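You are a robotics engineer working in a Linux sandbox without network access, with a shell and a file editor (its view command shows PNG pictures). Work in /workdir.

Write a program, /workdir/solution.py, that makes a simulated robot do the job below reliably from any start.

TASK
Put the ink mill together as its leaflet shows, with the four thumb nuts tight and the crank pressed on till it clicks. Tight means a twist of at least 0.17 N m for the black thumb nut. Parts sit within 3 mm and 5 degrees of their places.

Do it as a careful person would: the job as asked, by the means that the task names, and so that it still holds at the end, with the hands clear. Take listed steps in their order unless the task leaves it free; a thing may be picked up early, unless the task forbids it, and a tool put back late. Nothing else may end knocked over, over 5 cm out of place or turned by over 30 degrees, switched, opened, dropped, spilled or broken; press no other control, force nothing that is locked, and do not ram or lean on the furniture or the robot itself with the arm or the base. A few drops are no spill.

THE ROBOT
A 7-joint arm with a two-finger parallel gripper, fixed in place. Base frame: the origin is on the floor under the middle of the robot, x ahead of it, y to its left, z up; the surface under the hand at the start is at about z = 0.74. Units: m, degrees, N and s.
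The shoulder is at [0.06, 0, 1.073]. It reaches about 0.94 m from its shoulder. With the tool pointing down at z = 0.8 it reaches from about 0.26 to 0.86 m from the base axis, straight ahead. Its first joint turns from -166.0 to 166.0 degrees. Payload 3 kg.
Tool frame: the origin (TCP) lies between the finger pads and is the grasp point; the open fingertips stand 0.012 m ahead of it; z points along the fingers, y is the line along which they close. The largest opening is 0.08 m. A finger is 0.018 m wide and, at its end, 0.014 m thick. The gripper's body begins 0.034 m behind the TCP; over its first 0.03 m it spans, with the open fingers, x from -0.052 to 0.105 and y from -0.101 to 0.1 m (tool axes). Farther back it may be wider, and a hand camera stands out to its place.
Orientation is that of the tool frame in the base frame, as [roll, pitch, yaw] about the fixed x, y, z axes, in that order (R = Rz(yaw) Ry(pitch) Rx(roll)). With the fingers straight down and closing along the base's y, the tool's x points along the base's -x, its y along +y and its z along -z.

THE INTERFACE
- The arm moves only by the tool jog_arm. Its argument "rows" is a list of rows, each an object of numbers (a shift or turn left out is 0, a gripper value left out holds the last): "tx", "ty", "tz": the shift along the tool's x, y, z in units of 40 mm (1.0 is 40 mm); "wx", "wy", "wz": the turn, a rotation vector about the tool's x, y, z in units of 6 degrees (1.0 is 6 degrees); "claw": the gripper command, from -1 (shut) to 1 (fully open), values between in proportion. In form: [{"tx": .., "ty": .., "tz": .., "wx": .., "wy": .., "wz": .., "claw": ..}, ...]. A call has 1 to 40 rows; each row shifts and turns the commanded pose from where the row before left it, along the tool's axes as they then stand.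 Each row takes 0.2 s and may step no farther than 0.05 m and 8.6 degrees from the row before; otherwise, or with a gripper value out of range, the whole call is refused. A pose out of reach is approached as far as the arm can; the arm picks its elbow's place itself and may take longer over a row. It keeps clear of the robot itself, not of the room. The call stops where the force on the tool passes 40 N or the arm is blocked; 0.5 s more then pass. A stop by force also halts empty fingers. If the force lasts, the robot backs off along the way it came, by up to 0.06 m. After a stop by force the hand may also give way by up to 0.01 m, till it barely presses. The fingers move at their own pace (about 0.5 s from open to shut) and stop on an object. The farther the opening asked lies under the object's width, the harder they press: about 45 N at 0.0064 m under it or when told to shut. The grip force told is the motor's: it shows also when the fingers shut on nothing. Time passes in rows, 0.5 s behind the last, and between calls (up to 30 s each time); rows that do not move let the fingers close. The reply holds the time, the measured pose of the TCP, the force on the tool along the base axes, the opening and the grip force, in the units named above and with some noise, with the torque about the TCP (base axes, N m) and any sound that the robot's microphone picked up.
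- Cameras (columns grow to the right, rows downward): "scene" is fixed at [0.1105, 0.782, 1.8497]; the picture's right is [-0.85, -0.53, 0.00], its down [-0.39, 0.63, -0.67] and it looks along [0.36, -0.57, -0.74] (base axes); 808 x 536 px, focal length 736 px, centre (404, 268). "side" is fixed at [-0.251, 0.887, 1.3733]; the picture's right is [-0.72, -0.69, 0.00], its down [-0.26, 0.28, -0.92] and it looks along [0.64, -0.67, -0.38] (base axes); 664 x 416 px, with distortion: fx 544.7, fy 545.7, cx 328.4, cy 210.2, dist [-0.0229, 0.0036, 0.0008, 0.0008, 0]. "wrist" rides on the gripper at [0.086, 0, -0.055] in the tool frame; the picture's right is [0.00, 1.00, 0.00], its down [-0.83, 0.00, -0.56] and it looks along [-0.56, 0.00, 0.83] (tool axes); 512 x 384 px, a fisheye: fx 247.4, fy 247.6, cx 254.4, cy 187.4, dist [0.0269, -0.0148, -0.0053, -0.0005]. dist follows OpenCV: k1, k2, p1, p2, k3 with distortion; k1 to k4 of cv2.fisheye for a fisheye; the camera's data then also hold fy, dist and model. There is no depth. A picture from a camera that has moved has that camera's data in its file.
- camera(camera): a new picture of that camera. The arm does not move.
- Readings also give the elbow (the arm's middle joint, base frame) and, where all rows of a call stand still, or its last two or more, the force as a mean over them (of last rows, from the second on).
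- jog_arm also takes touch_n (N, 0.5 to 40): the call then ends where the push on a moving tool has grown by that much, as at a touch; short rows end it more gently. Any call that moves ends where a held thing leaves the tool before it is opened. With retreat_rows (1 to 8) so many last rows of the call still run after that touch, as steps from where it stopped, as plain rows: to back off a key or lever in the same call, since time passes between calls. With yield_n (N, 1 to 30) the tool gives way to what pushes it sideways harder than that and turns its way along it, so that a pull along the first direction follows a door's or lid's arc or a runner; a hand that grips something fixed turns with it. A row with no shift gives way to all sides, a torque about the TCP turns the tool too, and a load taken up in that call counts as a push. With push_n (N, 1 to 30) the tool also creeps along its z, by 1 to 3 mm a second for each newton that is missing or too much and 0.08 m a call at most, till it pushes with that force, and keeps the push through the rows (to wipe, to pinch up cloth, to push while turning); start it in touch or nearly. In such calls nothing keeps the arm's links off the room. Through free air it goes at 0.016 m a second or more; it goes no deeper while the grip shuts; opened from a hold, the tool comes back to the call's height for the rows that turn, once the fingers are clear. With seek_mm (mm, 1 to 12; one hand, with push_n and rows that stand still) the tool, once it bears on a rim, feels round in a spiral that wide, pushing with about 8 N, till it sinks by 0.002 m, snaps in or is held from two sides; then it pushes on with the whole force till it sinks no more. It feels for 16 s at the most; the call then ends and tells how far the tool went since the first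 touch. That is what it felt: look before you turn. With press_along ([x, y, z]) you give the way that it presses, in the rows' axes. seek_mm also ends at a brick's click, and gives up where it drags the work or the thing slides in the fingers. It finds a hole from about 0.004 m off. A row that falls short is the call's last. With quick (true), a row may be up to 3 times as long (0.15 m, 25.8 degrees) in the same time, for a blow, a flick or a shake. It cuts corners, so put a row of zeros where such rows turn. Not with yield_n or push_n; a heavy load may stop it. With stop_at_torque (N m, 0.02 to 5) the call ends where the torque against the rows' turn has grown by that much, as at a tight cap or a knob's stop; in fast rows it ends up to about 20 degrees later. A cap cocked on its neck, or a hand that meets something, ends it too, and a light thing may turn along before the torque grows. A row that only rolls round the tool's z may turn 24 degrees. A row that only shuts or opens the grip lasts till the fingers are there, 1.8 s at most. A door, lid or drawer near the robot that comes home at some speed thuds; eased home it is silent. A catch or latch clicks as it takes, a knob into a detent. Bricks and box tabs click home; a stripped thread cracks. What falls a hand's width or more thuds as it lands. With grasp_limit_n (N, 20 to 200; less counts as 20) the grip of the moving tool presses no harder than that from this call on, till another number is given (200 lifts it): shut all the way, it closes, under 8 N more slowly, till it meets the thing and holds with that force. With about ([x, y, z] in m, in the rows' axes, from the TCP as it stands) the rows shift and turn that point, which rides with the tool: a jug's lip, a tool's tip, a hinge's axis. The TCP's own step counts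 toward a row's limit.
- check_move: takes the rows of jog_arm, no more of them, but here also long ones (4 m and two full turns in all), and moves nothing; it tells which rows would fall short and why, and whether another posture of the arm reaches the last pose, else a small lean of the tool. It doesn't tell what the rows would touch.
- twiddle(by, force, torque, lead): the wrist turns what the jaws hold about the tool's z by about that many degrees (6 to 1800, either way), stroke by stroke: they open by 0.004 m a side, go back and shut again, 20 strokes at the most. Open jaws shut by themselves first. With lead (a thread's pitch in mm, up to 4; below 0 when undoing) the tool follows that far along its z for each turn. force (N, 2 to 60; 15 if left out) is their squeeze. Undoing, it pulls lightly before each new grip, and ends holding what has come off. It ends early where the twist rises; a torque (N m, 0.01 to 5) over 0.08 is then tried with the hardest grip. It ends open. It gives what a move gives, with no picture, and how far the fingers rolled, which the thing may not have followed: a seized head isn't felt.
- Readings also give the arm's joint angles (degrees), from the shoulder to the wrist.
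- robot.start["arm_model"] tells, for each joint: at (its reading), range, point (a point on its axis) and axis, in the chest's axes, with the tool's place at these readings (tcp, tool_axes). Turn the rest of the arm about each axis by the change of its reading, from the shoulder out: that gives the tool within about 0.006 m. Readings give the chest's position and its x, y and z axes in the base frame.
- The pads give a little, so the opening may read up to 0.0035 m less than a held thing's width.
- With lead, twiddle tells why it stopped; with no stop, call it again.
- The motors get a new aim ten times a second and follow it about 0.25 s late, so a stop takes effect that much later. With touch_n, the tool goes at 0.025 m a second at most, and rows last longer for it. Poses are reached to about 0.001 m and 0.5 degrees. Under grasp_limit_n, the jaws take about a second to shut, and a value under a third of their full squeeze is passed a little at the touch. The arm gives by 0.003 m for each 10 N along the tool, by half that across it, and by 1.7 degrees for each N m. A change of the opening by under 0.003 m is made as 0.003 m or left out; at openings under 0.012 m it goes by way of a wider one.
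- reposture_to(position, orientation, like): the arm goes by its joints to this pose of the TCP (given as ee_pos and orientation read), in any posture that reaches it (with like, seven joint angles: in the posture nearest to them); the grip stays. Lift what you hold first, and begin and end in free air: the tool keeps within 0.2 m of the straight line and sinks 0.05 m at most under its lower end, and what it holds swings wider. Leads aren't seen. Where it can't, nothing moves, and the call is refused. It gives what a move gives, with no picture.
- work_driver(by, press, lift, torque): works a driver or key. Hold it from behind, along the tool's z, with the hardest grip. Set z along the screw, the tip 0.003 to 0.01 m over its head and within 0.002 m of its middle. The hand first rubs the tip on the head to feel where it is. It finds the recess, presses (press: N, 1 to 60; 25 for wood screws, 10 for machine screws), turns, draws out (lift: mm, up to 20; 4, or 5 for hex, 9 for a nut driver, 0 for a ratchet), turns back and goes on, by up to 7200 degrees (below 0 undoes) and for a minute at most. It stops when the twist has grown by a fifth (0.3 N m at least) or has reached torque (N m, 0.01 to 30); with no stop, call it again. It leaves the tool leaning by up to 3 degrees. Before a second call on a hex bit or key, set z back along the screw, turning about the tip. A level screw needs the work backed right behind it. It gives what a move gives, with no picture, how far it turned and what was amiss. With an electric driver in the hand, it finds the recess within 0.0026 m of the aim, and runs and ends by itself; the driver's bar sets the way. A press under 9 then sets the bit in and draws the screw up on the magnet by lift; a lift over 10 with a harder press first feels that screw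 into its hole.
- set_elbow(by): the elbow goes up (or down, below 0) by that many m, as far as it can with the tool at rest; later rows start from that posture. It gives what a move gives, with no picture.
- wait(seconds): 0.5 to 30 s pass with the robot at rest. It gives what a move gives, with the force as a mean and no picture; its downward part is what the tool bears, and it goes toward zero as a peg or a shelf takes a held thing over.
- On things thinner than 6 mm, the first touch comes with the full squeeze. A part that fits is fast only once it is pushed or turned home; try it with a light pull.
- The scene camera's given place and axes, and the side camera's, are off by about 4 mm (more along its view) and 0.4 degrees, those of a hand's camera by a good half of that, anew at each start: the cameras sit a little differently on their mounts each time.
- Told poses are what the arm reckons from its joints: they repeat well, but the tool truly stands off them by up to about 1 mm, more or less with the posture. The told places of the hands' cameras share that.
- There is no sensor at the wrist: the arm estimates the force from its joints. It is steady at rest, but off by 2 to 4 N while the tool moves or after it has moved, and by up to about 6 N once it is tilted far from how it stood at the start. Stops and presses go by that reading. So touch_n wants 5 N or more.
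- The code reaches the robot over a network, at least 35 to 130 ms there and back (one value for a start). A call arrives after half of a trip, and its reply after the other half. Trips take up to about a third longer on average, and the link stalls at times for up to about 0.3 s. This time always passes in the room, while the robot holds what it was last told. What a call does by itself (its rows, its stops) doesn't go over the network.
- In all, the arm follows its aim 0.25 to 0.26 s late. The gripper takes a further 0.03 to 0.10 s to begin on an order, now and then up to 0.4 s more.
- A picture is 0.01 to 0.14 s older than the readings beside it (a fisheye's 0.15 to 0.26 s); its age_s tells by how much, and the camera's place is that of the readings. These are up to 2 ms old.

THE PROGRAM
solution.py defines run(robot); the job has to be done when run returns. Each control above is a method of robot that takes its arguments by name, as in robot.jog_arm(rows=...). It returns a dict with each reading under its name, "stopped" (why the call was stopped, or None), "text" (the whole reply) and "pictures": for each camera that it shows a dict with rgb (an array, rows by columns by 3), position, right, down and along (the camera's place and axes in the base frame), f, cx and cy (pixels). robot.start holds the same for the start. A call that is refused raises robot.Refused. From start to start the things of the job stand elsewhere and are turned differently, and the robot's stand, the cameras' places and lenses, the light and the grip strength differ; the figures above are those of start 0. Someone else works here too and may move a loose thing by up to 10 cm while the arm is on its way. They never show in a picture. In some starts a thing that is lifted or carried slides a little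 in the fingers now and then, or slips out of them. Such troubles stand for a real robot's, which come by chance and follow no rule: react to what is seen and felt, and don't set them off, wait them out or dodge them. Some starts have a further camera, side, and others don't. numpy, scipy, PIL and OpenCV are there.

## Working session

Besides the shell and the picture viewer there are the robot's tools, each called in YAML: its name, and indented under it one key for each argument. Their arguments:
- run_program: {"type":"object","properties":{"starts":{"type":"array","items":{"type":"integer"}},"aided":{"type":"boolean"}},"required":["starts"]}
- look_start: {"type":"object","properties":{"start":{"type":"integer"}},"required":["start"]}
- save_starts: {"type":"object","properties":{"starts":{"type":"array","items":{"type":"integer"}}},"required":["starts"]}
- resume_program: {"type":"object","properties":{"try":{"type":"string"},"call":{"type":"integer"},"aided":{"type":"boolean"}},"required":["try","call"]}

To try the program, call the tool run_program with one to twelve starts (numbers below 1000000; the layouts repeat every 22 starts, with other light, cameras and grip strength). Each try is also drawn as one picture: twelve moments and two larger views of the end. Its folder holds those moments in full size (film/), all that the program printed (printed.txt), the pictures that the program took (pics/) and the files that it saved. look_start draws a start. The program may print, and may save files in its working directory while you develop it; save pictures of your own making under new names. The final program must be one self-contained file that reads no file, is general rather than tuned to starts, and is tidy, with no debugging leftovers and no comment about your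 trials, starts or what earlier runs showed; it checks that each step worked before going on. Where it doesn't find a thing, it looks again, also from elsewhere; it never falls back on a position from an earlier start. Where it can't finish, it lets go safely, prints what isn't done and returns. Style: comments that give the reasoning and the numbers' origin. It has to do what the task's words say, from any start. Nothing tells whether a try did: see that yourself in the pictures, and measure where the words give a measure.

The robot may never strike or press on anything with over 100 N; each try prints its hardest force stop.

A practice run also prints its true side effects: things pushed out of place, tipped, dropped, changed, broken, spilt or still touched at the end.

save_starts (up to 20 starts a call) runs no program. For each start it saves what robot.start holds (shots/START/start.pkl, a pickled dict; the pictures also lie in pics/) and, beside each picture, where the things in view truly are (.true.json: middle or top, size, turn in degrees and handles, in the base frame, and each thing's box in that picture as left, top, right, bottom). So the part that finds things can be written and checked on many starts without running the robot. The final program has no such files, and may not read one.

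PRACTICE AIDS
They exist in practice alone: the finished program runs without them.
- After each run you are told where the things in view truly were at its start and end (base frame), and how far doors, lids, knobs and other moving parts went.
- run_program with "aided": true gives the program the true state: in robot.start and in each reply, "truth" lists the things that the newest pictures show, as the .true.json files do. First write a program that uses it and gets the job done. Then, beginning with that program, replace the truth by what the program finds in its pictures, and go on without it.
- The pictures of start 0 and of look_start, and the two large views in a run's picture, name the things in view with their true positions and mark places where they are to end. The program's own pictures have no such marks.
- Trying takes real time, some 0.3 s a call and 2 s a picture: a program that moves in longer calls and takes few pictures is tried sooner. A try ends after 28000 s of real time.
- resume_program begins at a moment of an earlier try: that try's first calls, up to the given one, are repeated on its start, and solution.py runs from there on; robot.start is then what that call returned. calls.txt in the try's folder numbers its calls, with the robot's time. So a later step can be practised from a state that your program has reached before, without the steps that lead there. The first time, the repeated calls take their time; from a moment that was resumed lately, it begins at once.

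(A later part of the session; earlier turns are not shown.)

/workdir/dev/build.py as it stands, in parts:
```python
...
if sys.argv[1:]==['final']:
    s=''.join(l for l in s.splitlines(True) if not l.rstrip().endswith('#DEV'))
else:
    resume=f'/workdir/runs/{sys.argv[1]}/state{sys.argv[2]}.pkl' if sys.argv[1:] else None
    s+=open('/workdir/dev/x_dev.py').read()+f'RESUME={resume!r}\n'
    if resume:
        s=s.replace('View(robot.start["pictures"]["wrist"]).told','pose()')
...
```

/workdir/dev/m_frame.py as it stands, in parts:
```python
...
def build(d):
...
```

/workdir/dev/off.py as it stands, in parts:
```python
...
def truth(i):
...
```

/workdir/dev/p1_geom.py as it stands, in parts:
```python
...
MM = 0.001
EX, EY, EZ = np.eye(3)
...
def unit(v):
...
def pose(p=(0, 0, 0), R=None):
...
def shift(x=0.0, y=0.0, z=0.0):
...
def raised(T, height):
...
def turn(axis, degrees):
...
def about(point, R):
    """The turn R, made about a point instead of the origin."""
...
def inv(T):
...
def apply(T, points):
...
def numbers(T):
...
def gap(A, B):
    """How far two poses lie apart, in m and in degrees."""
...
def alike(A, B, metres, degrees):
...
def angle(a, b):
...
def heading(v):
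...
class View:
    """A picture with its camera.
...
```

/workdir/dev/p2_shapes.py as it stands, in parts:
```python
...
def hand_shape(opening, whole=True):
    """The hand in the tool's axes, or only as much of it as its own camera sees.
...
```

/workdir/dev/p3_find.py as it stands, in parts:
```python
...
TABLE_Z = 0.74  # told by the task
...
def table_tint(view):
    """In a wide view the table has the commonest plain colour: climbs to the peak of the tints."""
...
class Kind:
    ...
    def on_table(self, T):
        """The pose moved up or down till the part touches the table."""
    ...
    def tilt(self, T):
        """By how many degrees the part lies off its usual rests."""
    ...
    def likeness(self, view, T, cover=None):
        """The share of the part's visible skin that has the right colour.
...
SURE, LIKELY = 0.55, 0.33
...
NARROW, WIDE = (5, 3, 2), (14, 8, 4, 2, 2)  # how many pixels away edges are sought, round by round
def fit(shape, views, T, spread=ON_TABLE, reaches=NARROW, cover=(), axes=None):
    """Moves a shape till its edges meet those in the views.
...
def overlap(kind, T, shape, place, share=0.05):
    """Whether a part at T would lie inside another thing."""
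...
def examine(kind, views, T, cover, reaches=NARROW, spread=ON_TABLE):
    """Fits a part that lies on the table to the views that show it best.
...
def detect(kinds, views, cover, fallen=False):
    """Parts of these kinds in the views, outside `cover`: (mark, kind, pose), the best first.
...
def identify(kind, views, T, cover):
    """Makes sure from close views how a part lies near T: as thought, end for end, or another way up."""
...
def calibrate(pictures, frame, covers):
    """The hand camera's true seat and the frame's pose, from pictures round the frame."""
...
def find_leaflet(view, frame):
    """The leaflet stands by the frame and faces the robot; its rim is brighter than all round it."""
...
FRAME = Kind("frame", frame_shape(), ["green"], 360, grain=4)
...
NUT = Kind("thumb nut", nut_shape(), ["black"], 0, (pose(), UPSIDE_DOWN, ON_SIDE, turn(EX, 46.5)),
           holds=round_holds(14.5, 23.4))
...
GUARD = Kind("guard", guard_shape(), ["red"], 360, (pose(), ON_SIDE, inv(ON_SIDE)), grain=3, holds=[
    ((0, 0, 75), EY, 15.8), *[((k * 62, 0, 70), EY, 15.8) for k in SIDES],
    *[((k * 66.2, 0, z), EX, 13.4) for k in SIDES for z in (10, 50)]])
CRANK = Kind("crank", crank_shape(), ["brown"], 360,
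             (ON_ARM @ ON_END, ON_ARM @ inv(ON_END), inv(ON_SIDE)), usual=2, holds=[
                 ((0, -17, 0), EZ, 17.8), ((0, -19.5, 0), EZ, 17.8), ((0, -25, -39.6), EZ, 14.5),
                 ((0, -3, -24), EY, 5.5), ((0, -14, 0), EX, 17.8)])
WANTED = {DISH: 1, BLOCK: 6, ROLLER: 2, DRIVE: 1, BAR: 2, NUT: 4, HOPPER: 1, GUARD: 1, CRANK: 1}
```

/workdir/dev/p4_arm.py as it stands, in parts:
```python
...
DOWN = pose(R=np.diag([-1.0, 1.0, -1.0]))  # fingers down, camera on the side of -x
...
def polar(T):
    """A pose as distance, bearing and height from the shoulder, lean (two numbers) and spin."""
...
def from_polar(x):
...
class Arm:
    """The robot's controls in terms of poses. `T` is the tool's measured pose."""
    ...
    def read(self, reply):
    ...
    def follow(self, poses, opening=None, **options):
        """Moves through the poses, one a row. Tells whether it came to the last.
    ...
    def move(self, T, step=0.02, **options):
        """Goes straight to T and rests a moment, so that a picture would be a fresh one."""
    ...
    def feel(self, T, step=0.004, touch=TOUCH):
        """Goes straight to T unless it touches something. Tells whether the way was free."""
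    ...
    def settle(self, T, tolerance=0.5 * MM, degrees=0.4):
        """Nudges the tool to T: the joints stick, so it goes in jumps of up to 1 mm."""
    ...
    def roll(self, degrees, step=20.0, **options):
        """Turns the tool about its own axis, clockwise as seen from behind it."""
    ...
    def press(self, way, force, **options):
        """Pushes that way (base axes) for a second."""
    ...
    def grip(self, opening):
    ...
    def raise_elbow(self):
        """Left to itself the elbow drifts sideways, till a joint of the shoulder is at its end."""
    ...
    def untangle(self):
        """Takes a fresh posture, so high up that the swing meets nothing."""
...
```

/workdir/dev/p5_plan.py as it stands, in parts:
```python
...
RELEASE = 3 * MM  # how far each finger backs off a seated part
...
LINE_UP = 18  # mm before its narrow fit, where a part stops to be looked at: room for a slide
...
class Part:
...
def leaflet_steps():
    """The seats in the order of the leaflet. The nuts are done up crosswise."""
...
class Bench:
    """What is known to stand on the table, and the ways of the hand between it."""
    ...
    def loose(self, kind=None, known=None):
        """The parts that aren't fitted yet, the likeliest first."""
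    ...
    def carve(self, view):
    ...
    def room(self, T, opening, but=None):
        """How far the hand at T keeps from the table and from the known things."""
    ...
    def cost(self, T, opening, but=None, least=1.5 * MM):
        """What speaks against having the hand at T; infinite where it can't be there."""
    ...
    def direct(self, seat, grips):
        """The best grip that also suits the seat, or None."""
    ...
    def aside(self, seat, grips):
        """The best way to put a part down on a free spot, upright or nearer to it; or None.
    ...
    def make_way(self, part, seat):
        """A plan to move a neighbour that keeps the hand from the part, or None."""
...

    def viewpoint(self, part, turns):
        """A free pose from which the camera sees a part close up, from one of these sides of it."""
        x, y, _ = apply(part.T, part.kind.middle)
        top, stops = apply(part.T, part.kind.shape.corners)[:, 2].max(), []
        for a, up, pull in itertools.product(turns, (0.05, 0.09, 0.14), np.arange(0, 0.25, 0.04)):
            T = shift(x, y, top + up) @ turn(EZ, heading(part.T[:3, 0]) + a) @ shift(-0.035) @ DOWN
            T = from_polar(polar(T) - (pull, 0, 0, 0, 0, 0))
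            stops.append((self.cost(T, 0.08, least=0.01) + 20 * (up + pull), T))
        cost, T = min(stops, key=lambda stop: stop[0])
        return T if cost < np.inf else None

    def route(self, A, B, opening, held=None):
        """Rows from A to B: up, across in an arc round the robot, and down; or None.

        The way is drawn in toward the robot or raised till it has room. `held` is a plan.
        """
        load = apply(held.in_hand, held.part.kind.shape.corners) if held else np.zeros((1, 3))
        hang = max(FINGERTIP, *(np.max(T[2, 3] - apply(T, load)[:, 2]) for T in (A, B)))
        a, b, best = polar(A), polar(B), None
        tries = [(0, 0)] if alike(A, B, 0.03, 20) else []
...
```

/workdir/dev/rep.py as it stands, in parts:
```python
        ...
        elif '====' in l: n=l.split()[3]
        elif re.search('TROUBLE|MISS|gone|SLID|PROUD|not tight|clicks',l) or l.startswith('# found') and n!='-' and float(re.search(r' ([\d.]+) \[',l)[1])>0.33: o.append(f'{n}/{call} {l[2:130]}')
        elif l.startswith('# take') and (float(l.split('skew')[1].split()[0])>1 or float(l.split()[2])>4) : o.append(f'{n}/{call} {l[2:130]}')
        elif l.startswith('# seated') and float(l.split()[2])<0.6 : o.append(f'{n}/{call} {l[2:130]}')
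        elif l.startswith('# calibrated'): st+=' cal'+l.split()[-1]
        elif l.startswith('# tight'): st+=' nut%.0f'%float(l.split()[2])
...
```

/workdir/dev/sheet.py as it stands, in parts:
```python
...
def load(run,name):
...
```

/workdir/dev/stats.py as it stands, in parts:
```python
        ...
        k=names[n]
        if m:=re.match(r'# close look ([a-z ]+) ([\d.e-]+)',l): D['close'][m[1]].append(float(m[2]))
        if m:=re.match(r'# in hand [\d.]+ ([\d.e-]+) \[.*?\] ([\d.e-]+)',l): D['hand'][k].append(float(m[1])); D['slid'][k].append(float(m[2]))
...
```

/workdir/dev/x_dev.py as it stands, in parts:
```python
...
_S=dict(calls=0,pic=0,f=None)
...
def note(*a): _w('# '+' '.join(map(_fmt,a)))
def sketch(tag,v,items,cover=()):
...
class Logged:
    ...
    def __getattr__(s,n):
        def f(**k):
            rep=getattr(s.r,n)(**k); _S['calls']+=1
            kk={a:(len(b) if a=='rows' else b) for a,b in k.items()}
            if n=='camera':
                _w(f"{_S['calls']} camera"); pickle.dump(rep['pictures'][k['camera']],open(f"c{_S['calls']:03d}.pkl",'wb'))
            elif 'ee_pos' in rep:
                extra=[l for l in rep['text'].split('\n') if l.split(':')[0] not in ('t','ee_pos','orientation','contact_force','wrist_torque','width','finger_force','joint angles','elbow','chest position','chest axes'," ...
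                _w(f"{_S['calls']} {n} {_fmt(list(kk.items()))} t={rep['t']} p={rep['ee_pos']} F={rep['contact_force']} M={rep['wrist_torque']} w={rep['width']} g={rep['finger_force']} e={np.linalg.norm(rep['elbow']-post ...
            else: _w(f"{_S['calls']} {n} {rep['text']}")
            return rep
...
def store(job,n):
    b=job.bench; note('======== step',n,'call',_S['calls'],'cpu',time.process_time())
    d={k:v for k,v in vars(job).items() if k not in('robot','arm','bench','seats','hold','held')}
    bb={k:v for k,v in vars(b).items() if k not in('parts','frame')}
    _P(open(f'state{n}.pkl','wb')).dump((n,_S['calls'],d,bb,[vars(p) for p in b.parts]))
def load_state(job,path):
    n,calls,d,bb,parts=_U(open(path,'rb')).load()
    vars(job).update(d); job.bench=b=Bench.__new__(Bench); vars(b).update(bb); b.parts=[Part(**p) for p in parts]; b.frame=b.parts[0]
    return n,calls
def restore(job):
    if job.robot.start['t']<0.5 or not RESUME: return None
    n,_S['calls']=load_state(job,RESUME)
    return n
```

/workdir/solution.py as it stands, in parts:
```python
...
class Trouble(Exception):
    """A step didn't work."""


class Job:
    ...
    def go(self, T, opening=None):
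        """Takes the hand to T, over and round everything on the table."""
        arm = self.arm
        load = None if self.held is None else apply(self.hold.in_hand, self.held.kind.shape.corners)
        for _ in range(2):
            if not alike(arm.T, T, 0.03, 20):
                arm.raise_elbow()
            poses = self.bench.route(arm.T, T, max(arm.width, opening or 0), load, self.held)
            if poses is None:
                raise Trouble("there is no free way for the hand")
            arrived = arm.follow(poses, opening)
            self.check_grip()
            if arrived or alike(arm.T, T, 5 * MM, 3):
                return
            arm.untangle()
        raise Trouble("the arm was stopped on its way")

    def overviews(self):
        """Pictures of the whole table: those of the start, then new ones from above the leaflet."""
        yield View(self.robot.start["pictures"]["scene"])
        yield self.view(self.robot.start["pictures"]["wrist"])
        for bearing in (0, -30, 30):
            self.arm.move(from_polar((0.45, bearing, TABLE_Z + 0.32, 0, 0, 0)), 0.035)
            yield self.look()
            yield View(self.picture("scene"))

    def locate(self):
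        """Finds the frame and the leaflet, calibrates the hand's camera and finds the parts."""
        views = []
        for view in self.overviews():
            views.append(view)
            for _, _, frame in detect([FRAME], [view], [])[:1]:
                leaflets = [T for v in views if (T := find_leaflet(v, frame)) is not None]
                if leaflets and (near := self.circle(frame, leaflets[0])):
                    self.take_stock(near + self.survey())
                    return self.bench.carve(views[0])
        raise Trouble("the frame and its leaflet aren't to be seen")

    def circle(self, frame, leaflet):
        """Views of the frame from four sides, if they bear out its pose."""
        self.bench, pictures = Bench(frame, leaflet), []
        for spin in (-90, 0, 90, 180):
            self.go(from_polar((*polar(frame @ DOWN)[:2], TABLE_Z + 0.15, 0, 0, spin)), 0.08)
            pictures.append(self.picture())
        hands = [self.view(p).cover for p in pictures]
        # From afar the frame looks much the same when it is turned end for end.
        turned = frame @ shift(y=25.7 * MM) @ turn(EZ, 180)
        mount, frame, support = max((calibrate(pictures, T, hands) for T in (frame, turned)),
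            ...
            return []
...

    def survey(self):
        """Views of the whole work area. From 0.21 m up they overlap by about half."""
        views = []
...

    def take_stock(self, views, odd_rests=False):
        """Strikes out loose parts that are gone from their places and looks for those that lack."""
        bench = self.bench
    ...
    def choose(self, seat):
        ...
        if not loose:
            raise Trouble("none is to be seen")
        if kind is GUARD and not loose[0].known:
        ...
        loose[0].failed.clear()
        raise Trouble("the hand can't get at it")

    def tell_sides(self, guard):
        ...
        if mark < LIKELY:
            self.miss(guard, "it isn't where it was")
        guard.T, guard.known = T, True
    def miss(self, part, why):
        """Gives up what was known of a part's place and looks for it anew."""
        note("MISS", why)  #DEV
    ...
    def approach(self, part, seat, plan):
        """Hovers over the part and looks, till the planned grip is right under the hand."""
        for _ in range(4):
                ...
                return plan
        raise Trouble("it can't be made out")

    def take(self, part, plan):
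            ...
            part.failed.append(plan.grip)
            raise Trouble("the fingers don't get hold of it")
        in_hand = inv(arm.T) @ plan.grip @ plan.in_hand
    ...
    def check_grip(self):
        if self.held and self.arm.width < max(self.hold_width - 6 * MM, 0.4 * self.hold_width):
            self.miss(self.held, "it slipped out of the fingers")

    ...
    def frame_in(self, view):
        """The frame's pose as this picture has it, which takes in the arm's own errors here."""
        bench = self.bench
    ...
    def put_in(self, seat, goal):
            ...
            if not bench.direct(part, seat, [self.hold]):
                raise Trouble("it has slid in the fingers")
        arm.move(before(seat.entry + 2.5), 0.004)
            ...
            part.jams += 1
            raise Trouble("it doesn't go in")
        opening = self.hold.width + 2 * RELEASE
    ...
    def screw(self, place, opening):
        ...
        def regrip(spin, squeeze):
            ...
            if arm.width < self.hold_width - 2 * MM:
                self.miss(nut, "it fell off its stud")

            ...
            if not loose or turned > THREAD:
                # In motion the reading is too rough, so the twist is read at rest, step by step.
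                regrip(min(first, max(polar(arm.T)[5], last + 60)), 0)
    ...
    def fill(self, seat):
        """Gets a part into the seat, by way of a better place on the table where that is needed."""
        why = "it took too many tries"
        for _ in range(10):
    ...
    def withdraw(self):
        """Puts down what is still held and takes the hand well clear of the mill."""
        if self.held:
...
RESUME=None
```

```bash
cd /workdir/dev; cat > p6_job.py <<'E'


# ---------------------------------------------------------------- the job

HOVER = 0.055  # over a grip: the fingertips clear the part and the camera is near it
WORK_AREA = 0.5  # round the frame; the neighbour's things stand beyond it
SEATED = 2.3 * MM  # the 3 mm that the task allows, less what a picture is good to
TIGHT = 0.27  # N m: the 0.17 that is asked for and twice the scatter of the reading
LEAD, THREAD = 1.0 * MM, 6 * 360  # a nut sinks 1 mm a turn and has 6 mm to go

# More spreads for `fit`.
AS_TAKEN = (1.5 * MM, 0.5 * MM, 1 * MM, 0.005, 0.005, 0.01)  # in the tool's axes
SLID = (5 * MM, 1 * MM, 5 * MM, 0.03, 0.2, 0.03)  # the pads fix all but three freedoms
NEARLY_THERE = (2 * MM, 2 * MM, 1.5 * MM, 0.003, 0.003, 0.005)  # the arm's own errors
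IN_SEAT = (1 * MM, 1 * MM, 3 * MM, 0.03, 0.03, 0.03)  # in the mill's axes
ON_AXLE = (1.5 * MM, 3 * MM, 1.5 * MM, 0.03, 0.3, 0.03)


class Trouble(Exception):
    """A step didn't work."""


class Job:
    def __init__(self, robot):
        self.robot, self.arm = robot, Arm(robot)
        self.camera = inv(self.arm.T) @ View(robot.start["pictures"]["wrist"]).told
        self.mount, self.tint, self.bench = pose(), None, None
        self.hold, self.hold_width = None, 0.0  # the plan by which a part is held; the jaws' width

    # ------------------------------------------------------------ looking and going

    def view(self, picture):
        view = View(picture, self.mount, self.tint)
        view.tool = view.told @ inv(self.camera)
        view.cover = [(hand_shape(round(self.arm.width, 3), False), view.tool)]
        return view

    def picture(self, camera="wrist"):
        return self.robot.camera(camera=camera)["pictures"][camera]

    def look(self):
        return self.view(self.picture())

    def look_at(self, part):
        """Close views of a part from two sides, as far as there is room for the hand."""
        views = []
        for turns in ((90, 270), (30, 150, 210, 330)):
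            if (T := self.bench.viewpoint(part, turns)) is not None:
                self.go(T, 0.08)
                views.append(self.look())
        return views

    def go(self, T, opening=None):
        """Takes the hand to T, over and round everything on the table."""
        arm = self.arm
        for _ in range(2):
            if not alike(arm.T, T, 0.03, 20):
                arm.raise_elbow()
            poses = self.bench.route(arm.T, T, max(arm.width, opening or 0), self.hold)
            if poses is None:
                raise Trouble("there is no free way for the hand")
            arrived = arm.follow(poses, opening)
            self.check_grip()
            if arrived or alike(arm.T, T, 5 * MM, 3):
                return
            if "left the tool" not in arm.text:
                arm.untangle()
        raise Trouble("the arm was stopped on its way")

    # ------------------------------------------------------------ finding the parts

    def overviews(self):
        """Pictures of the whole table: those of the start, then new ones from above the leaflet."""
        yield View(self.robot.start["pictures"]["scene"])
        yield self.view(self.robot.start["pictures"]["wrist"])
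        for bearing in (0, -30, 30, -55, 55):
            self.arm.move(from_polar((0.45, bearing, TABLE_Z + 0.32, 0, 0, 0)), 0.035)
            yield self.look()
            yield View(self.picture("scene"))

    def locate(self):
        """Finds the frame and the leaflet, calibrates the hand's camera and finds the parts."""
        views = []
        for view in self.overviews():
            views.append(view)
            for _, _, frame in detect([FRAME], [view], [])[:1]:
                leaflets = [T for v in views if (T := find_leaflet(v, frame)) is not None]
                if leaflets and (close := self.circle(frame, leaflets[0])):
                    wide = self.survey(0)
                    self.tint = np.median([table_tint(v) for v in wide], axis=0)
                    for v in close:
                        v.tint = self.tint
                    self.take_stock(close + wide)
                    return self.bench.carve(views[0])
        raise Trouble("the frame and its leaflet aren't to be seen")

    def circle(self, frame, leaflet):
        """Views of the frame from four sides, if they bear out its pose."""
        self.bench, pictures = Bench(frame, leaflet), []
        for spin in (-90, 0, 90, 180):
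            self.go(from_polar((*polar(frame @ DOWN)[:2], TABLE_Z + 0.15, 0, 0, spin)), 0.08)
            pictures.append(self.picture())
        hands = [self.view(p).cover for p in pictures]
        # From afar the frame looks much the same when it is turned end for end.
        turned = about(apply(frame, FRAME.middle), turn(EZ, 180)) @ frame
        mount, frame, support = max((calibrate(pictures, T, hands) for T in (frame, turned)),
                                    key=lambda found: found[2])
        note("calibrated", numbers(mount), support)  #DEV
        if support < 0.45:
            return []
        self.mount, self.bench.frame.T = mount, frame
        return [self.view(p) for p in pictures]

    def survey(self, spin):
        """Views of the whole work area. From 0.21 m up they overlap by about half."""
        views = []
        for x, y in ((0, 0), (0, 1), (-1, 1), (-1, 0), (-1, -1), (0, -1)):
            distance, bearing = polar(self.bench.frame.T @ shift(0.25 * x - 0.02, 0.27 * y) @ DOWN)[:2]
            for pull in (0, 0.05, 0.1, 0.15):
                T = from_polar((np.clip(distance - pull, 0.32, 0.77), bearing, TABLE_Z + 0.21, 0, 0, spin))
                if self.bench.cost(T, 0.08, least=0.01) < np.inf:
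                    self.go(T, 0.08)
                    views.append(self.look())
                    break
        return views

    def take_stock(self, views, fallen=False):
        """Strikes out loose parts that are gone from their places and looks for those that lack."""
        bench = self.bench
        for part in bench.loose():
            sights = [part.kind.likeness(v, part.T, bench.cover(part)) for v in views
                      if np.linalg.norm(v.eye - part.T[:3, 3]) < 0.35]
            if max((share for share, seen in sights if seen > 0.6), default=1) < 0.15:
                note("gone", part.kind.name, sights, apply(inv(bench.frame.T), part.T[:3, 3]))  #DEV
                bench.parts.remove(part)
        sure = [p for p in bench.parts if p.known or p.mark > SURE]
        lacking = [kind for kind, n in WANTED.items() if sum(p.kind is kind for p in sure) < n]
        for mark, kind, T in detect(lacking, views, [(p.kind.shape, p.T) for p in sure], fallen):
            note("found", kind.name, mark, apply(inv(bench.frame.T), T[:3, 3]), kind.tilt(T))  #DEV
            rivals = [p for p in bench.loose() if overlap(kind, T, p.kind.shape, p.T)]
            far = np.linalg.norm((T - bench.frame.T)[:2, 3]) > WORK_AREA
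            if mark > max([SURE if far else LIKELY] + [p.mark for p in rivals]):
                # From above both sides of the guard look alike; only one has the gears' recess.
                known = mark > SURE and not fallen and kind is not GUARD
                bench.parts = [p for p in bench.parts if p not in rivals] + [Part(kind, T, mark, known)]
        for view in views:
            bench.carve(view)

    def study(self, part):
        """Settles the doubt about a find by close views; a false one is struck out."""
        views, cover = self.look_at(part), self.bench.cover(part)
        part.T, part.mark = identify(part.kind, views, part.T, cover)
        for k, view in enumerate(views): sketch(f"study{k}", view, [(part.kind.shape, part.T)], cover)  #DEV
        note("studied", part.kind.name, part.mark, part.kind.tilt(part.T), part.T[2, :3])  #DEV
        part.known = part.mark > 1.2 * LIKELY
        if not part.known:
            self.bench.parts.remove(part)

    def find(self, kind, number):
        """Sees to it that so many loose parts of a kind are known, if they can be found.

        It looks from above where the hand is, then all over the table from three sides.
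        """
        bench = self.bench

        def enough():
            for part in bench.loose(kind, known=False)[:3]:
                if len(bench.loose(kind, known=True)) < number:
                    self.study(part)
            return len(bench.loose(kind, known=True)) >= number

        if enough():
            return
        distance, bearing = polar(self.arm.T)[:2]
        self.go(from_polar((min(distance, 0.72), bearing, TABLE_Z + 0.2, 0, 0, 0)), 0.08)
        self.take_stock([self.look()], fallen=True)
        for spin in (0, 180, 90):
            if enough():
                return
            self.take_stock(self.survey(spin), fallen=True)
        enough()

    def miss(self, part, why):
        """Gives up what was known of a part's place and looks for it anew."""
        note("MISS", why)  #DEV
        self.hold = None
        self.bench.parts.remove(part)
        self.find(part.kind, len(self.bench.loose(part.kind, known=True)) + 1)
        raise Trouble(why)

    # ------------------------------------------------------------ taking a part

    def choose(self, seat):
        """A plan for the part that goes into the seat most easily, or for one that hems it in."""
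        bench, kind = self.bench, seat.kind
        self.find(kind, 1)
        left = WANTED[kind] - sum(p.kind is kind and p.fitted for p in bench.parts)
        parts = bench.loose(kind, known=True)[:left]
        if not parts:
            raise Trouble("none is to be seen")
        if plan := bench.plan(parts, seat) or bench.make_way(parts[0], seat):
            return plan
        for part in parts:  # a new look may show more room than was thought
            part.known, part.failed = False, []
        raise Trouble("the hand can't get at it")

    def approach(self, seat, plan):
        """Hovers over the part and looks, till the planned grip is right under the hand."""
        part, studied = plan.part, False
        for _ in range(5):
            hover = raised(plan.grip, HOVER)
            self.go(hover, plan.opening)
            view, cover = self.look(), self.bench.cover(part)
            T, mark = examine(part.kind, [view], part.T, cover, WIDE)
            # Parallel edges can catch a fit, so it also starts a little nearer and farther.
            ahead = 2.5 * MM * unit((T[:3, 3] - view.eye) * (1, 1, 0))
            T, mark = max((examine(part.kind, [view], pose(k * ahead) @ T, cover, (3, 2, 2))
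                           for k in (0, -1, 1)), key=lambda found: found[1])
            note("close look", part.kind.name, mark, numbers(inv(part.T) @ T))  #DEV
            sketch("near", view, [(part.kind.shape, T)], cover)  #DEV
            if mark < 0.6 * LIKELY:
                self.miss(part, "it isn't where it was")
            clear = mark > 0.9 * SURE or studied
            if mark > LIKELY:
                part.T, part.mark = T, mark
            if not clear:
                self.study(part)
                studied = True
            self.take_stock([view])
            plan = part in self.bench.parts and self.bench.plan([part], seat, near=plan.grip)
            if not plan:
                raise Trouble("the hand can't get at it")
            if clear and alike(raised(plan.grip, HOVER), hover, 0.013, 12):
                return plan
        raise Trouble("it can't be made out")

    def seize(self, plan):
        """Goes down from above a grip and shuts the jaws on the part."""
        arm = self.arm
        note("take", plan.cost, plan.rest is None, plan.width, plan.opening, polar(plan.grip), "skew", gap(plan.grip @ plan.in_hand, plan.part.T)[1], plan.in_hand[:3, 3] / MM)  #DEV
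        arm.move(raised(plan.grip, HOVER - 0.01), opening=plan.opening)
        blocked = not arm.feel(plan.grip, 0.005) and arm.T[2, 3] > plan.grip[2, 3] + 3 * MM
        if not blocked:
            arm.grip(0)
        note("gripped", arm.width, numbers(inv(plan.grip) @ arm.T))  #DEV
        # The pads give by up to 3.5 mm; a skewed part keeps the jaws a little wider.
        widest = max(plan.width + 3 * MM, plan.opening - 6 * MM)
        if blocked or not max(plan.width - 4 * MM, MM) < arm.width < widest:
            arm.grip(plan.opening)
            arm.move(raised(plan.grip, HOVER))
            raise Trouble("the fingers don't get hold of it")
        in_hand = inv(arm.T) @ plan.grip @ plan.in_hand
        in_hand[1, 3] = plan.in_hand[1, 3]  # the jaws have centred it
        self.hold = dataclasses.replace(plan, cost=0, grip=arm.T, in_hand=in_hand)
        self.hold_width = arm.width

    def check_grip(self):
        if self.hold and self.arm.width < max(self.hold_width - 6 * MM, 0.4 * self.hold_width):
            self.miss(self.hold.part, "it slipped out of the fingers")

    def check_hold(self, view):
        """Measures how the part sits in the jaws, where it may have slid. Tells whether that is clear."""
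        self.check_grip()
        part, cover = self.hold.part, self.bench.cover(self.hold.part)

        def tried(slide, spread, reaches):
            T, support = fit(part.kind.shape, [view], view.tool @ slide @ self.hold.in_hand,
                             spread, reaches, cover, view.tool)
            # Colours count for little here: the part is in the hand's shadow.
            return support * min(1, 0.7 + 0.4 * part.kind.likeness(view, T, cover)[0]), T

        mark, T = tried(pose(), AS_TAKEN, (4, 3, 2))
        if mark < 0.85:
            slides = [shift(x * MM, 0, z * MM) @ turn(EY, a)
                      for x in (0, -7, 7) for z in (0, 6, 12) for a in (0, -15, 15)]
            other, slid = max((tried(slide, SLID, (10, 6, 4, 3, 2)) for slide in slides),
                              key=lambda found: found[0])
            note("or slid", mark, other, numbers(inv(view.tool) @ slid @ inv(self.hold.in_hand)), "SLID" * bool(other > max(mark + 0.12, 0.5)))  #DEV
            if other > max(mark + 0.12, 0.5):
                mark, T = other, slid
        note("in hand", self.arm.width, mark, numbers(inv(view.tool) @ T @ inv(self.hold.in_hand)))  #DEV
        part.T, self.hold.in_hand = T, inv(view.tool) @ T
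        sketch("held", view, [(part.kind.shape, T)], cover)  #DEV
        return mark > 0.5

    # ------------------------------------------------------------ putting it down

    def let_go(self, opening):
        self.hold.part.T, self.hold = self.arm.T @ self.hold.in_hand, None
        self.arm.grip(opening)
        self.arm.move(raised(self.arm.T, 0.045), 0.01)

    def put_down(self, plan):
        """Sets the held part on the table as planned, by feel."""
        part, arm = plan.part, self.arm
        self.go(raised(plan.goal @ inv(self.hold.in_hand), 0.03))
        clear = self.check_hold(self.look())
        T = plan.goal @ inv(self.hold.in_hand)
        spare = apply(T, hand_shape(plan.opening).corners)[:, 2].min() - TABLE_Z
        arm.feel(raised(T, -min(spare, 0.004)), 0.003)
        self.check_grip()
        self.let_go(plan.opening)
        part.T = plan.rest @ inv(plan.goal) @ part.T
        part.known = clear and alike(plan.rest, plan.goal, 2 * MM, 2)
        if not part.known:
            part.T = plan.rest
        part.detours += part.kind.tilt(plan.rest) < 20
        part.jams, part.failed = 0, []

    def frame_in(self, view):
        """The frame's pose as this picture has it, which takes in the arm's own errors here."""
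        bench = self.bench
        T, support = fit(FRAME.shape, [view], bench.frame.T, NEARLY_THERE, NARROW,
                         bench.cover(bench.frame), pose(view.tool[:3, 3]))
        note("frame", support, numbers(inv(bench.frame.T) @ T))  #DEV
        return T if support > 0.4 else bench.frame.T

    def line_up(self, seat, goal):
        """Brings the held part before its seat. Gives the seat's pose as it is seen from there."""
        bench, place = self.bench, goal
        before = seat.before(bench.frame.T, seat.entry + LINE_UP)
        for _ in range(3):
            self.go(before @ place @ inv(self.hold.in_hand))
            view = self.look()
            clear = self.check_hold(view)
            place = self.frame_in(view) @ inv(bench.frame.T) @ goal
            if clear and alike(before @ place @ inv(self.hold.in_hand), self.arm.T, 3 * MM, 2):
                break
            if not (clear and bench.direct(seat, [self.hold])):
                self.hold.part.jams += 1
                raise Trouble("it has slid in the fingers")
        return place

    def ease_in(self, seat, place):
        """Moves the held part into its seat by feel. Tells whether it went as far as it should."""
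        arm, frame = self.arm, self.bench.frame.T
        way, home = frame[:3, :3] @ seat.way, place @ inv(self.hold.in_hand)

        def left():
            return way @ (home - arm.T)[:3, 3] / MM - seat.short

        mouth = seat.before(frame, seat.entry + 2.5) @ home
        if arm.feel(mouth) or left() < seat.entry - seat.short + 4.5:
            arm.settle(mouth)
            arm.feel(seat.before(frame, seat.short or -2) @ home, 0.003)
            note("felt", left(), numbers(inv(home) @ arm.T), arm.force)  #DEV
            self.check_grip()
            if left() > 2:
                arm.press(way, 8, seek_mm=3)
                note("sought", left(), numbers(inv(home) @ arm.T), arm.force)  #DEV
        self.check_grip()
        return left() < (seat.entry - 2 if seat.kind is CRANK else seat.proud + 2)

    def is_fast(self, seat):
        """Tries the held part with a light pull."""
        start = self.arm.T
        free = self.arm.feel(seat.before(self.bench.frame.T, 5) @ start, MM, 8)
        self.arm.move(start, 0.002)
        self.check_grip()
        note("pulled", free)  #DEV
        return not free

    def click(self, seat):
        """Presses the crank home. Tells whether it was heard to click, or else holds against a pull."""
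        arm, clicks = self.arm, self.arm.clicks
        for _ in range(2):
            arm.press(self.bench.frame.T[:3, :3] @ seat.way, 30, seek_mm=2)
            self.check_grip()
            if arm.clicks > clicks:
                return True
        return self.is_fast(seat)

    def screw(self, place):
        """Runs the nut that is held on its stud down, stroke by stroke. Tells whether it came tight."""
        arm, nut, opening = self.arm, self.hold.part, self.hold.width + 2 * RELEASE
        light = self.hold_width - 2 * MM  # about 20 N, so that the pads slip before the thread strips
        turned, idle = 0, []  # idle: what the twist reads while nothing is held

        def over(spin, left):
            """The tool over the nut's hold while the nut has so many degrees left to go."""
            T = raised(place, NUT.holds[0][0][2] + (max(left, 0) / 360 + 0.5) * LEAD)
            return from_polar((*polar(T @ DOWN)[:3], 0, 0, spin))

        def free(spin):
            return self.bench.room(over(spin, 0), opening, nut) > 1.5 * MM

        def regrip(spin):
            arm.grip(opening)
            idle.append(arm.twist)
            arm.roll(polar(arm.T)[5] - spin)
            # The hand follows the thread in steps, half a stroke ahead of the nut.
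            arm.move(over(spin, THREAD - turned - (spin - last) / 2), 0.005)
            idle.append(arm.twist)
            arm.grip(light)
            if arm.width < self.hold_width - 1.5 * MM:
                self.miss(nut, "it fell off its stud")

        def tighten():
            """In motion the reading is too rough, so the twist is read at rest, step by step."""
            regrip(min(first, max(polar(arm.T)[5], last + 60)))
            arm.grip(0)
            twists = [0]
            while len(twists) < 14 and min(twists[-2:]) < TIGHT:
                arm.roll(4)
                twists.append(arm.twist - np.median(idle))
            note("tight" if min(twists[-2:]) >= TIGHT else "not tight", turned, np.median(idle), np.std(idle), np.array(twists))  #DEV
            return min(twists[-2:]) >= TIGHT

        first = max(itertools.takewhile(free, range(0, 171, 10)), default=30)
        last = min(itertools.takewhile(free, range(0, -91, -10)), default=-30)
        while turned < 2 * THREAD:
            spin = polar(arm.T)[5]
            step = 20 if turned < 0.85 * THREAD else 8
            running = arm.roll(max(spin - last, 10), step, stop_at_torque=0.3)
            turned += spin - polar(arm.T)[5]
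            note("stroke", first, last, turned, running, arm.twist, arm.width)  #DEV
            if not running or turned > THREAD:
                if tighten():
                    self.hold.in_hand = inv(arm.T) @ place
                    return True
                turned += 4 * 13
            regrip(first)
        self.hold.in_hand = inv(arm.T) @ place
        return False

    def fasten(self, seat, place):
        return self.screw(place) if seat.kind is NUT else seat.kind is not CRANK or self.click(seat)

    def seated(self, part, seat, goal, views):
        """How much of the part these views show in or over its seat, and by how far it stands out."""
        bench, frame = self.bench, self.bench.frame.T
        for view in views:  # the part is judged against the frame in the same picture
            view.T = frame @ inv(self.frame_in(view)) @ view.T
        # The crank swings down on its axle once it is let go.
        spread, swings = (ON_AXLE, range(-90, 91, 30)) if part.kind is CRANK else (IN_SEAT, [None])
        axes, found = pose(goal[:3, 3], frame[:3, :3]), []
        for mm, swing in itertools.product(np.arange(0, seat.entry + 4, 4), swings):
            T = seat.before(frame, mm) @ (goal if swing is None else axes @ turn(EY, swing))
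            T, support = fit(part.kind.shape, views, T, spread, NARROW, bench.cover(part), axes)
            out = (frame[:3, :3] @ seat.way) @ (goal - T)[:3, 3]
            found.append((support - 0.1 * (out > SEATED), out, T))
        support, out, part.T = max(found, key=lambda f: f[0])
        note("seated", support, out / MM, part.kind.likeness(views[0], part.T, bench.cover(part)), numbers(inv(goal) @ part.T), "PROUD" * bool(out > SEATED))  #DEV
        sketch("in", views[0], [(part.kind.shape, part.T)], bench.cover(part))  #DEV
        return support, out

    def inspect(self, part, seat, goal):
        """Whether the part is seen to sit right down. A doubt is settled from two more sides."""
        support, out = self.seated(part, seat, goal, [self.look()])
        if support < 0.6 or out > SEATED:
            if views := self.look_at(part):
                support, out = self.seated(part, seat, goal, views)
            if support < 0.4:
                self.miss(part, "it isn't in its seat")
        return out < SEATED

    def put_in(self, seat, goal):
        """Puts the held part into its seat and checks it. One that sits badly is taken out again."""
        part, arm, frame = self.hold.part, self.arm, self.bench.frame.T
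        place = self.line_up(seat, goal)
        home = self.ease_in(seat, place) and self.fasten(seat, place)
        for last in (False, True):
            if not home:
                arm.move(seat.before(frame, seat.entry + 8) @ arm.T, 0.004)
                part.jams += 1
                raise Trouble("it doesn't go in")
            again = dataclasses.replace(self.hold, grip=arm.T, opening=self.hold.width + 2 * RELEASE)
            self.let_go(again.opening)
            if part.kind is CRANK:
                self.robot.wait(seconds=5)  # till it has stopped swinging
            if self.inspect(part, seat, goal) or last:
                part.fitted = True
                part.T = part.T if part.kind is CRANK else goal
                return
            self.go(raised(again.grip, HOVER), again.opening)
            self.seize(dataclasses.replace(again, in_hand=inv(again.grip) @ part.T))
            home = seat.proud > 0 and self.is_fast(seat) and self.fasten(seat, place)

    def fill(self, seat):
        """Gets a part into the seat, by way of a better place on the table where that is needed."""
        bench, why = self.bench, "it took too many tries"
        for _ in range(16):
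            plan = None
            try:
                if not self.hold:
                    plan = self.choose(seat)
                    plan = self.approach(seat, plan)
                    self.seize(plan)
                    self.arm.move(raised(self.arm.T, 0.04), 0.012)
                    self.check_hold(self.look())
                part = self.hold.part
                if part.kind is seat.kind and part.jams < 2 and (
                        direct := bench.direct(seat, [self.hold])):
                    return self.put_in(seat, direct.goal)
                self.set_aside(seat)
            except (Trouble, self.robot.Refused) as trouble:
                note("TROUBLE", trouble)  #DEV
                why = trouble
                if plan and not self.hold:
                    plan.part.failed.append(plan.grip)
        raise Trouble(f"{seat.kind.name}: {why}")

    def set_aside(self, seat):
        """Puts the held part on a free spot, or else back where it was taken from."""
        back = self.hold.goal if self.hold.rest is not None else self.hold.grip @ self.hold.in_hand
        self.put_down(self.bench.aside(seat, [self.hold])
                      or dataclasses.replace(self.hold, goal=back, rest=back))

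    def withdraw(self, seat):
        """Puts down what is still held and takes the hand well clear of the mill."""
        with contextlib.suppress(Trouble, self.robot.Refused):
            if self.hold:
                self.set_aside(seat)
        with contextlib.suppress(Trouble, self.robot.Refused):
            if self.hold:  # it is lowered where it is, till it bears on something
                self.arm.feel(raised(self.arm.T, TABLE_Z + 0.015 - self.arm.T[2, 3]))
                self.let_go(self.hold.opening)
            if self.bench:
                self.go(from_polar((0.45, polar(self.arm.T)[1], TABLE_Z + 0.28, 0, 0, 0)), 0.08)


def run(robot):
    robot = Logged(robot)  #DEV
    job, steps = Job(robot), leaflet_steps()
    if experiment(job, steps):  #DEV
        return  #DEV
    try:
        if not restore(job, steps):  #DEV
            job.locate()  #UNDENT
        while steps:
            store(job, 19 - len(steps))  #DEV
            job.fill(steps[0])
            steps.pop(0)
    except (Trouble, robot.Refused) as trouble:
        print(f"Stopped ({trouble}). Not fitted:", ", ".join(seat.kind.name for seat in steps))
    job.withdraw(steps[0] if steps else None)
E
python - <<'E'
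s=open('/workdir/dev/x_dev.py').read()
s=s.replace("if k not in('parts','frame')","if k not in('parts','frame','leaflet')").replace("b.frame=b.parts[0]","b.frame=b.parts[0]; b.leaflet=b.parts[1]; job.hold=None; job.tint=d.get('tint')")
a=s.index('def restore(job):')
s=s[:a]+'''def restore(job,steps):
    if job.robot.start['t']<0.5 or not RESUME: return False
    n,_S['calls']=load_state(job,RESUME)
    del steps[:n]
    return True
def experiment(job,steps): return False
'''
open('/workdir/dev/x_dev.py','w').write(s)
s=open('/workdir/dev/build.py').read()
s=s.replace("""    s=''.join(l for l in s.splitlines(True) if not l.rstrip().endswith('#DEV'))
""","""    s=''.join(l[4:].replace('  #UNDENT','') if '#UNDENT' in l else l for l in s.splitlines(True) if not l.rstrip().endswith('#DEV'))
""").replace("else:\n","else:\n    extra=[open(a).read() for a in sys.argv[1:] if a.endswith('.py')]; sys.argv=[a for a in sys.argv if a==sys.argv[0] or not a.endswith('.py')]\n",1).replace("+f'RESUME={resume!r}\\n'","+f'RESUME={resume!r}\\n'+''.join(extra)")
open('/workdir/dev/build.py','w').write(s)
E
cat build.py; python build.py
```

```text
import sys,re
parts=['p1_geom.py','p2_shapes.py','p3_find.py','p4_arm.py','p5_plan.py','p6_job.py']
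s=''.join(open('/workdir/dev/'+f).read() for f in parts)
if sys.argv[1:]==['final']:
    s=''.join(l[4:].replace('  #UNDENT','') if '#UNDENT' in l else l for l in s.splitlines(True) if not l.rstrip().endswith('#DEV'))
else:
    extra=[open(a).read() for a in sys.argv[1:] if a.endswith('.py')]; sys.argv=[a for a in sys.argv if a==sys.argv[0] or not a.endswith('.py')]
    resume=f'/workdir/runs/{sys.argv[1]}/state{sys.argv[2]}.pkl' if sys.argv[1:] else None
    s+=open('/workdir/dev/x_dev.py').read()+f'RESUME={resume!r}\n'+''.join(extra)
    if resume:
        s=s.replace('View(robot.start["pictures"]["wrist"]).told','pose()')
        ns={}; exec(s,ns); print('resume at call',ns['_U'](open(resume,'rb')).load()[1])
open('/workdir/solution.py','w').write(s); compile(s,'solution.py','exec')
```

```bash
cd /workdir/dev; python - <<'E'
s=open('p6_job.py').read()
def rep(a,b):
    global s
    assert s.count(a)==1,(s.count(a),a); s=s.replace(a,b)
rep('''        mouth = seat.before(frame, seat.entry + 2.5) @ home
''','''        mouth, arm.clicks = seat.before(frame, seat.entry + 2.5) @ home, 0
''')
rep("arm.press(way, 8, seek_mm=3)","arm.press(way, PRESS if seat.kind is CRANK else 8, seek_mm=3)")
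rep("return left() < (seat.entry - 2 if seat.kind is CRANK else seat.proud + 2)","return left() < seat.proud + 2")
rep('''        arm, clicks = self.arm, self.arm.clicks
        for _ in range(2):
            arm.press(self.bench.frame.T[:3, :3] @ seat.way, 30, seek_mm=2)
            self.check_grip()
            if arm.clicks > clicks:
                return True
        return self.is_fast(seat)
''','''        for _ in range(2):
            if not self.arm.clicks:
                self.arm.press(self.bench.frame.T[:3, :3] @ seat.way, PRESS, seek_mm=2)
                self.check_grip()
        return self.arm.clicks > 0 or self.is_fast(seat)
''')
rep('''LEAD, THREAD =''','''PRESS = 30  # N: the most that a push fit takes, by the task
LEAD, THREAD =''')
rep('''        clear = self.check_hold(self.look())
        T = plan.goal''','''        self.check_hold(self.look())
        T = plan.goal''')
rep('''        part.T = plan.rest @ inv(plan.goal) @ part.T
        part.known = clear and alike(plan.rest, plan.goal, 2 * MM, 2)
        if not part.known:
            part.T = plan.rest
        part.detours += part.kind.tilt(plan.rest) < 20
        part.jams, part.failed = 0, []
''','''        part.T, part.jams, part.failed = plan.rest, 0, []
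        part.detours += part.kind.tilt(plan.rest) < 20
        self.study(part)
''')
rep('''    def look_at(self, part):
        """Close views of a part from two sides, as far as there is room for the hand."""
        views = []
        for turns in ((90, 270), (30, 150, 210, 330)):
            if (T := self.bench.viewpoint(part, turns)) is not None:
                self.go(T, 0.08)
                views.append(self.look())
        return views
''','''    def look_from(self, stops):
        """Views from those of the poses that the empty hand can get to."""
        views = []
        for T in stops:
            with contextlib.suppress(Trouble):
                self.go(T, 0.08)
                views.append(self.look())
        return views
''')
a=s.index('    def survey(self, spin):'); b=s.index('    def take_stock')
s=s[:a]+s[b:]
rep("wide = self.survey(0)","wide = self.look_from(self.bench.overlooks(0))")
rep("self.take_stock(self.survey(spin), fallen=True)","self.take_stock(self.look_from(bench.overlooks(spin)), fallen=True)")
rep("views, cover = self.look_at(part), self.bench.cover(part)","views, cover = self.look_from(self.bench.viewpoints(part)), self.bench.cover(part)")
rep("if views := self.look_at(part):","if views := self.look_from(self.bench.viewpoints(part)):")
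rep('''        self.go(from_polar((min(distance, 0.72), bearing, TABLE_Z + 0.2, 0, 0, 0)), 0.08)
        self.take_stock([self.look()], fallen=True)
''','''        above = from_polar((np.clip(distance, 0.32, 0.72), bearing, TABLE_Z + 0.2, 0, 0, 0))
        self.take_stock(self.look_from([above]), fallen=True)
''')
rep('''                if tighten():
                    self.hold.in_hand = inv(arm.T) @ place
''','''                if tighten():
''')
rep('''        self.hold.in_hand = inv(arm.T) @ place
        return False''','''        return False''')
open('p6_job.py','w').write(s)
s=open('p5_plan.py').read()
a=s.index('    def viewpoint(self'); b=s.index('    def route(')
s=s[:a]+'''    def overlooks(self, spin):
        """Free poses for views of the whole work area. From 0.21 m up they overlap by about half."""
        for x, y in ((0, 0), (0, 1), (-1, 1), (-1, 0), (-1, -1), (0, -1)):
            far, bearing = polar(self.frame.T @ shift(0.25 * x - 0.02, 0.27 * y) @ DOWN)[:2]
            for pull in (0, 0.05, 0.1, 0.15):
                T = from_polar((np.clip(far, 0.32, 0.77) - pull, bearing, TABLE_Z + 0.21, 0, 0, spin))
                if self.cost(T, 0.08, least=0.01) < np.inf:
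                    yield T
                    break

    def viewpoints(self, part):
        """Free poses from which the camera sees a part close up: broadside, and then at a slant."""
        x, y, _ = apply(part.T, part.kind.middle)
        top = apply(part.T, part.kind.shape.corners)[:, 2].max()
        for turns in ((90, 270), (30, 150, 210, 330)):
            stops = []
            for a, up, pull in itertools.product(turns, (0.05, 0.09, 0.14), np.arange(0, 0.25, 0.04)):
                T = shift(x, y, top + up) @ turn(EZ, heading(part.T[:3, 0]) + a) @ shift(-0.035) @ DOWN
                T = from_polar(polar(T) - (pull, 0, 0, 0, 0, 0))
                stops.append((self.cost(T, 0.08, least=0.01) + 20 * (up + pull), T))
            cost, T = min(stops, key=lambda stop: stop[0])
            if cost < np.inf:
                yield T

'''+s[b:]
open('p5_plan.py','w').write(s)
E
cat > t12.py <<'E'
from off import *
frames=pickle.load(open('frames.pkl','rb'))
def bench(i):
    st=pickle.load(open(f'../shots/{i}/start.pkl','rb')); v=View(st['pictures']['scene']); F=frames[i]
    B=Bench(F,find_leaflet(v,F)); B.parts+=[Part(k,T) for k,T in truth(i)]; B.cells=B.cells[:1]; B.doubted=B.doubted[:1]&False; B.excused=B.doubted
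    return B
def play(B,p,seat,n=5):
    s=f'{seat.kind.name[:3]}{polar(p.T)[0]:.2f}'
    for _ in range(n):
        pl=B.plan([p],seat)
        if not pl: return s+' NONE!'
        skew=gap(pl.grip@pl.in_hand,p.T)[1]; T2=pl.goal@inv(pl.in_hand)
        s+=f"{'' if pl.rest is None else '>'}(w{pl.width*1000:.0f} l{angle(pl.grip[:3,2],-EZ):.0f}/{angle(T2[:3,2],-EZ):.0f} c{pl.cost:.1f}{'' if skew<1 else ' SKEW%d'%skew}"
        if pl.rest is not None: s+=f" t{p.kind.tilt(pl.rest):.0f} e{gap(pl.goal,pl.rest)[1]:.0f} d{(pl.goal-p.kind.on_table(pl.goal))[2,3]*1000:.0f}"
        s+=')'
        if B.route(raised(pl.grip,0.04),raised(T2,0.04),pl.width,pl) is None: s+='NOROUTE'
        if pl.rest is None: return s
        p.T=pl.rest; p.detours+=p.kind.tilt(p.T)<20
    return s+' NOEND'
if __name__=='__main__':
  for i in map(int,sys.argv[1:]):
    B=bench(i); F=B.frame.T; t0=time.time(); o=[]
    for seat in leaflet_steps():
        c=B.loose(seat.kind)
        if not c and seat.kind is CRANK:
            for yaw in (0,90,180,270):
                p=Part(CRANK,F@shift(-0.15,-0.2)@turn(EZ,yaw)@CRANK.rests[yaw//90%2]); B.parts.append(p); o.append(play(B,p,seat)); B.parts.remove(p)
            continue
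        if not c:
            B.parts.append(Part(seat.kind,seat.poses(F)[0],fitted=True)); continue
        p=min(c,key=lambda p:polar(p.T)[0]); o.append(play(B,p,seat))
        p.T=seat.poses(F)[0]; p.fitted=True
    print(i,round(time.time()-t0),*[x for x in o if 'NO' in x or 'SKEW' in x or x.count('>')>1 or x[:3]=='cra' and i<4],sum('>' in x for x in o),flush=True)
E
(timeout 550 python t12.py 0 2 4 6 > o1.txt 2>&1 &  timeout 550 python t12.py 1 3 5 7 > o2.txt 2>&1; wait); cat o1.txt o2.txt
```

```text
0 25 bea0.75(w15 l24/3 c5.3 SKEW28) bea0.75(w15 l16/0 c2.7 SKEW15) thu0.82(w23 l8/0 c1.4 SKEW7) cra0.50(w18 l0/0 c0.3) cra0.50(w18 l10/10 c1.4) cra0.50(w18 l0/0 c0.3) cra0.50(w18 l0/0 c0.3) 1
2 15 cap0.85(w14 l13/10 c2.6 SKEW7) thu0.59(w23 l8/0 c2.4 SKEW7) cra0.47(w18 l0/0 c0.3) cra0.47(w18 l10/10 c1.4) cra0.47(w18 l0/0 c0.3) cra0.47(w18 l0/0 c0.3) 0
4 23 bea0.73(w15 l12/2 c2.9 SKEW19) 1
6 15 bea0.72(w15 l0/0 c2.0 SKEW14) 0
1 36 bea0.53(w15 l0/0 c2.7 SKEW14) bea0.66(w15 l16/0 c2.6 SKEW16) bea0.67(w15 l0/0 c4.6 SKEW29) bea0.80(w15 l24/3 c4.6 SKEW28) cra0.57(w18 l0/0 c0.3) cra0.57(w18 l10/10 c1.4) cra0.57(w18 l0/0 c0.3) cra0.57(w18 l0/0 c0.3) 0
3 27 bea0.53(w15 l16/8 c4.4 SKEW20) bea0.71(w15 l16/7 c6.0 SKEW33) cra0.59(w18 l0/0 c0.3) cra0.59(w18 l10/10 c1.4) cra0.59(w18 l0/0 c0.3) cra0.59(w18 l0/0 c0.3) 0
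5 26 bea0.54(w15 l16/8 c4.8 SKEW20) bea0.64(w15 l10/10 c3.5 SKEW14) gua0.80(w16 l0/0 c1.7)NOROUTE 0
7 35 bea0.83(w15 l13/10 c2.9 SKEW7) bea0.85>(w26 l20/5 c11.9 SKEW35 t0 e0 d0)(w15 l0/0 c0.6) 2
```

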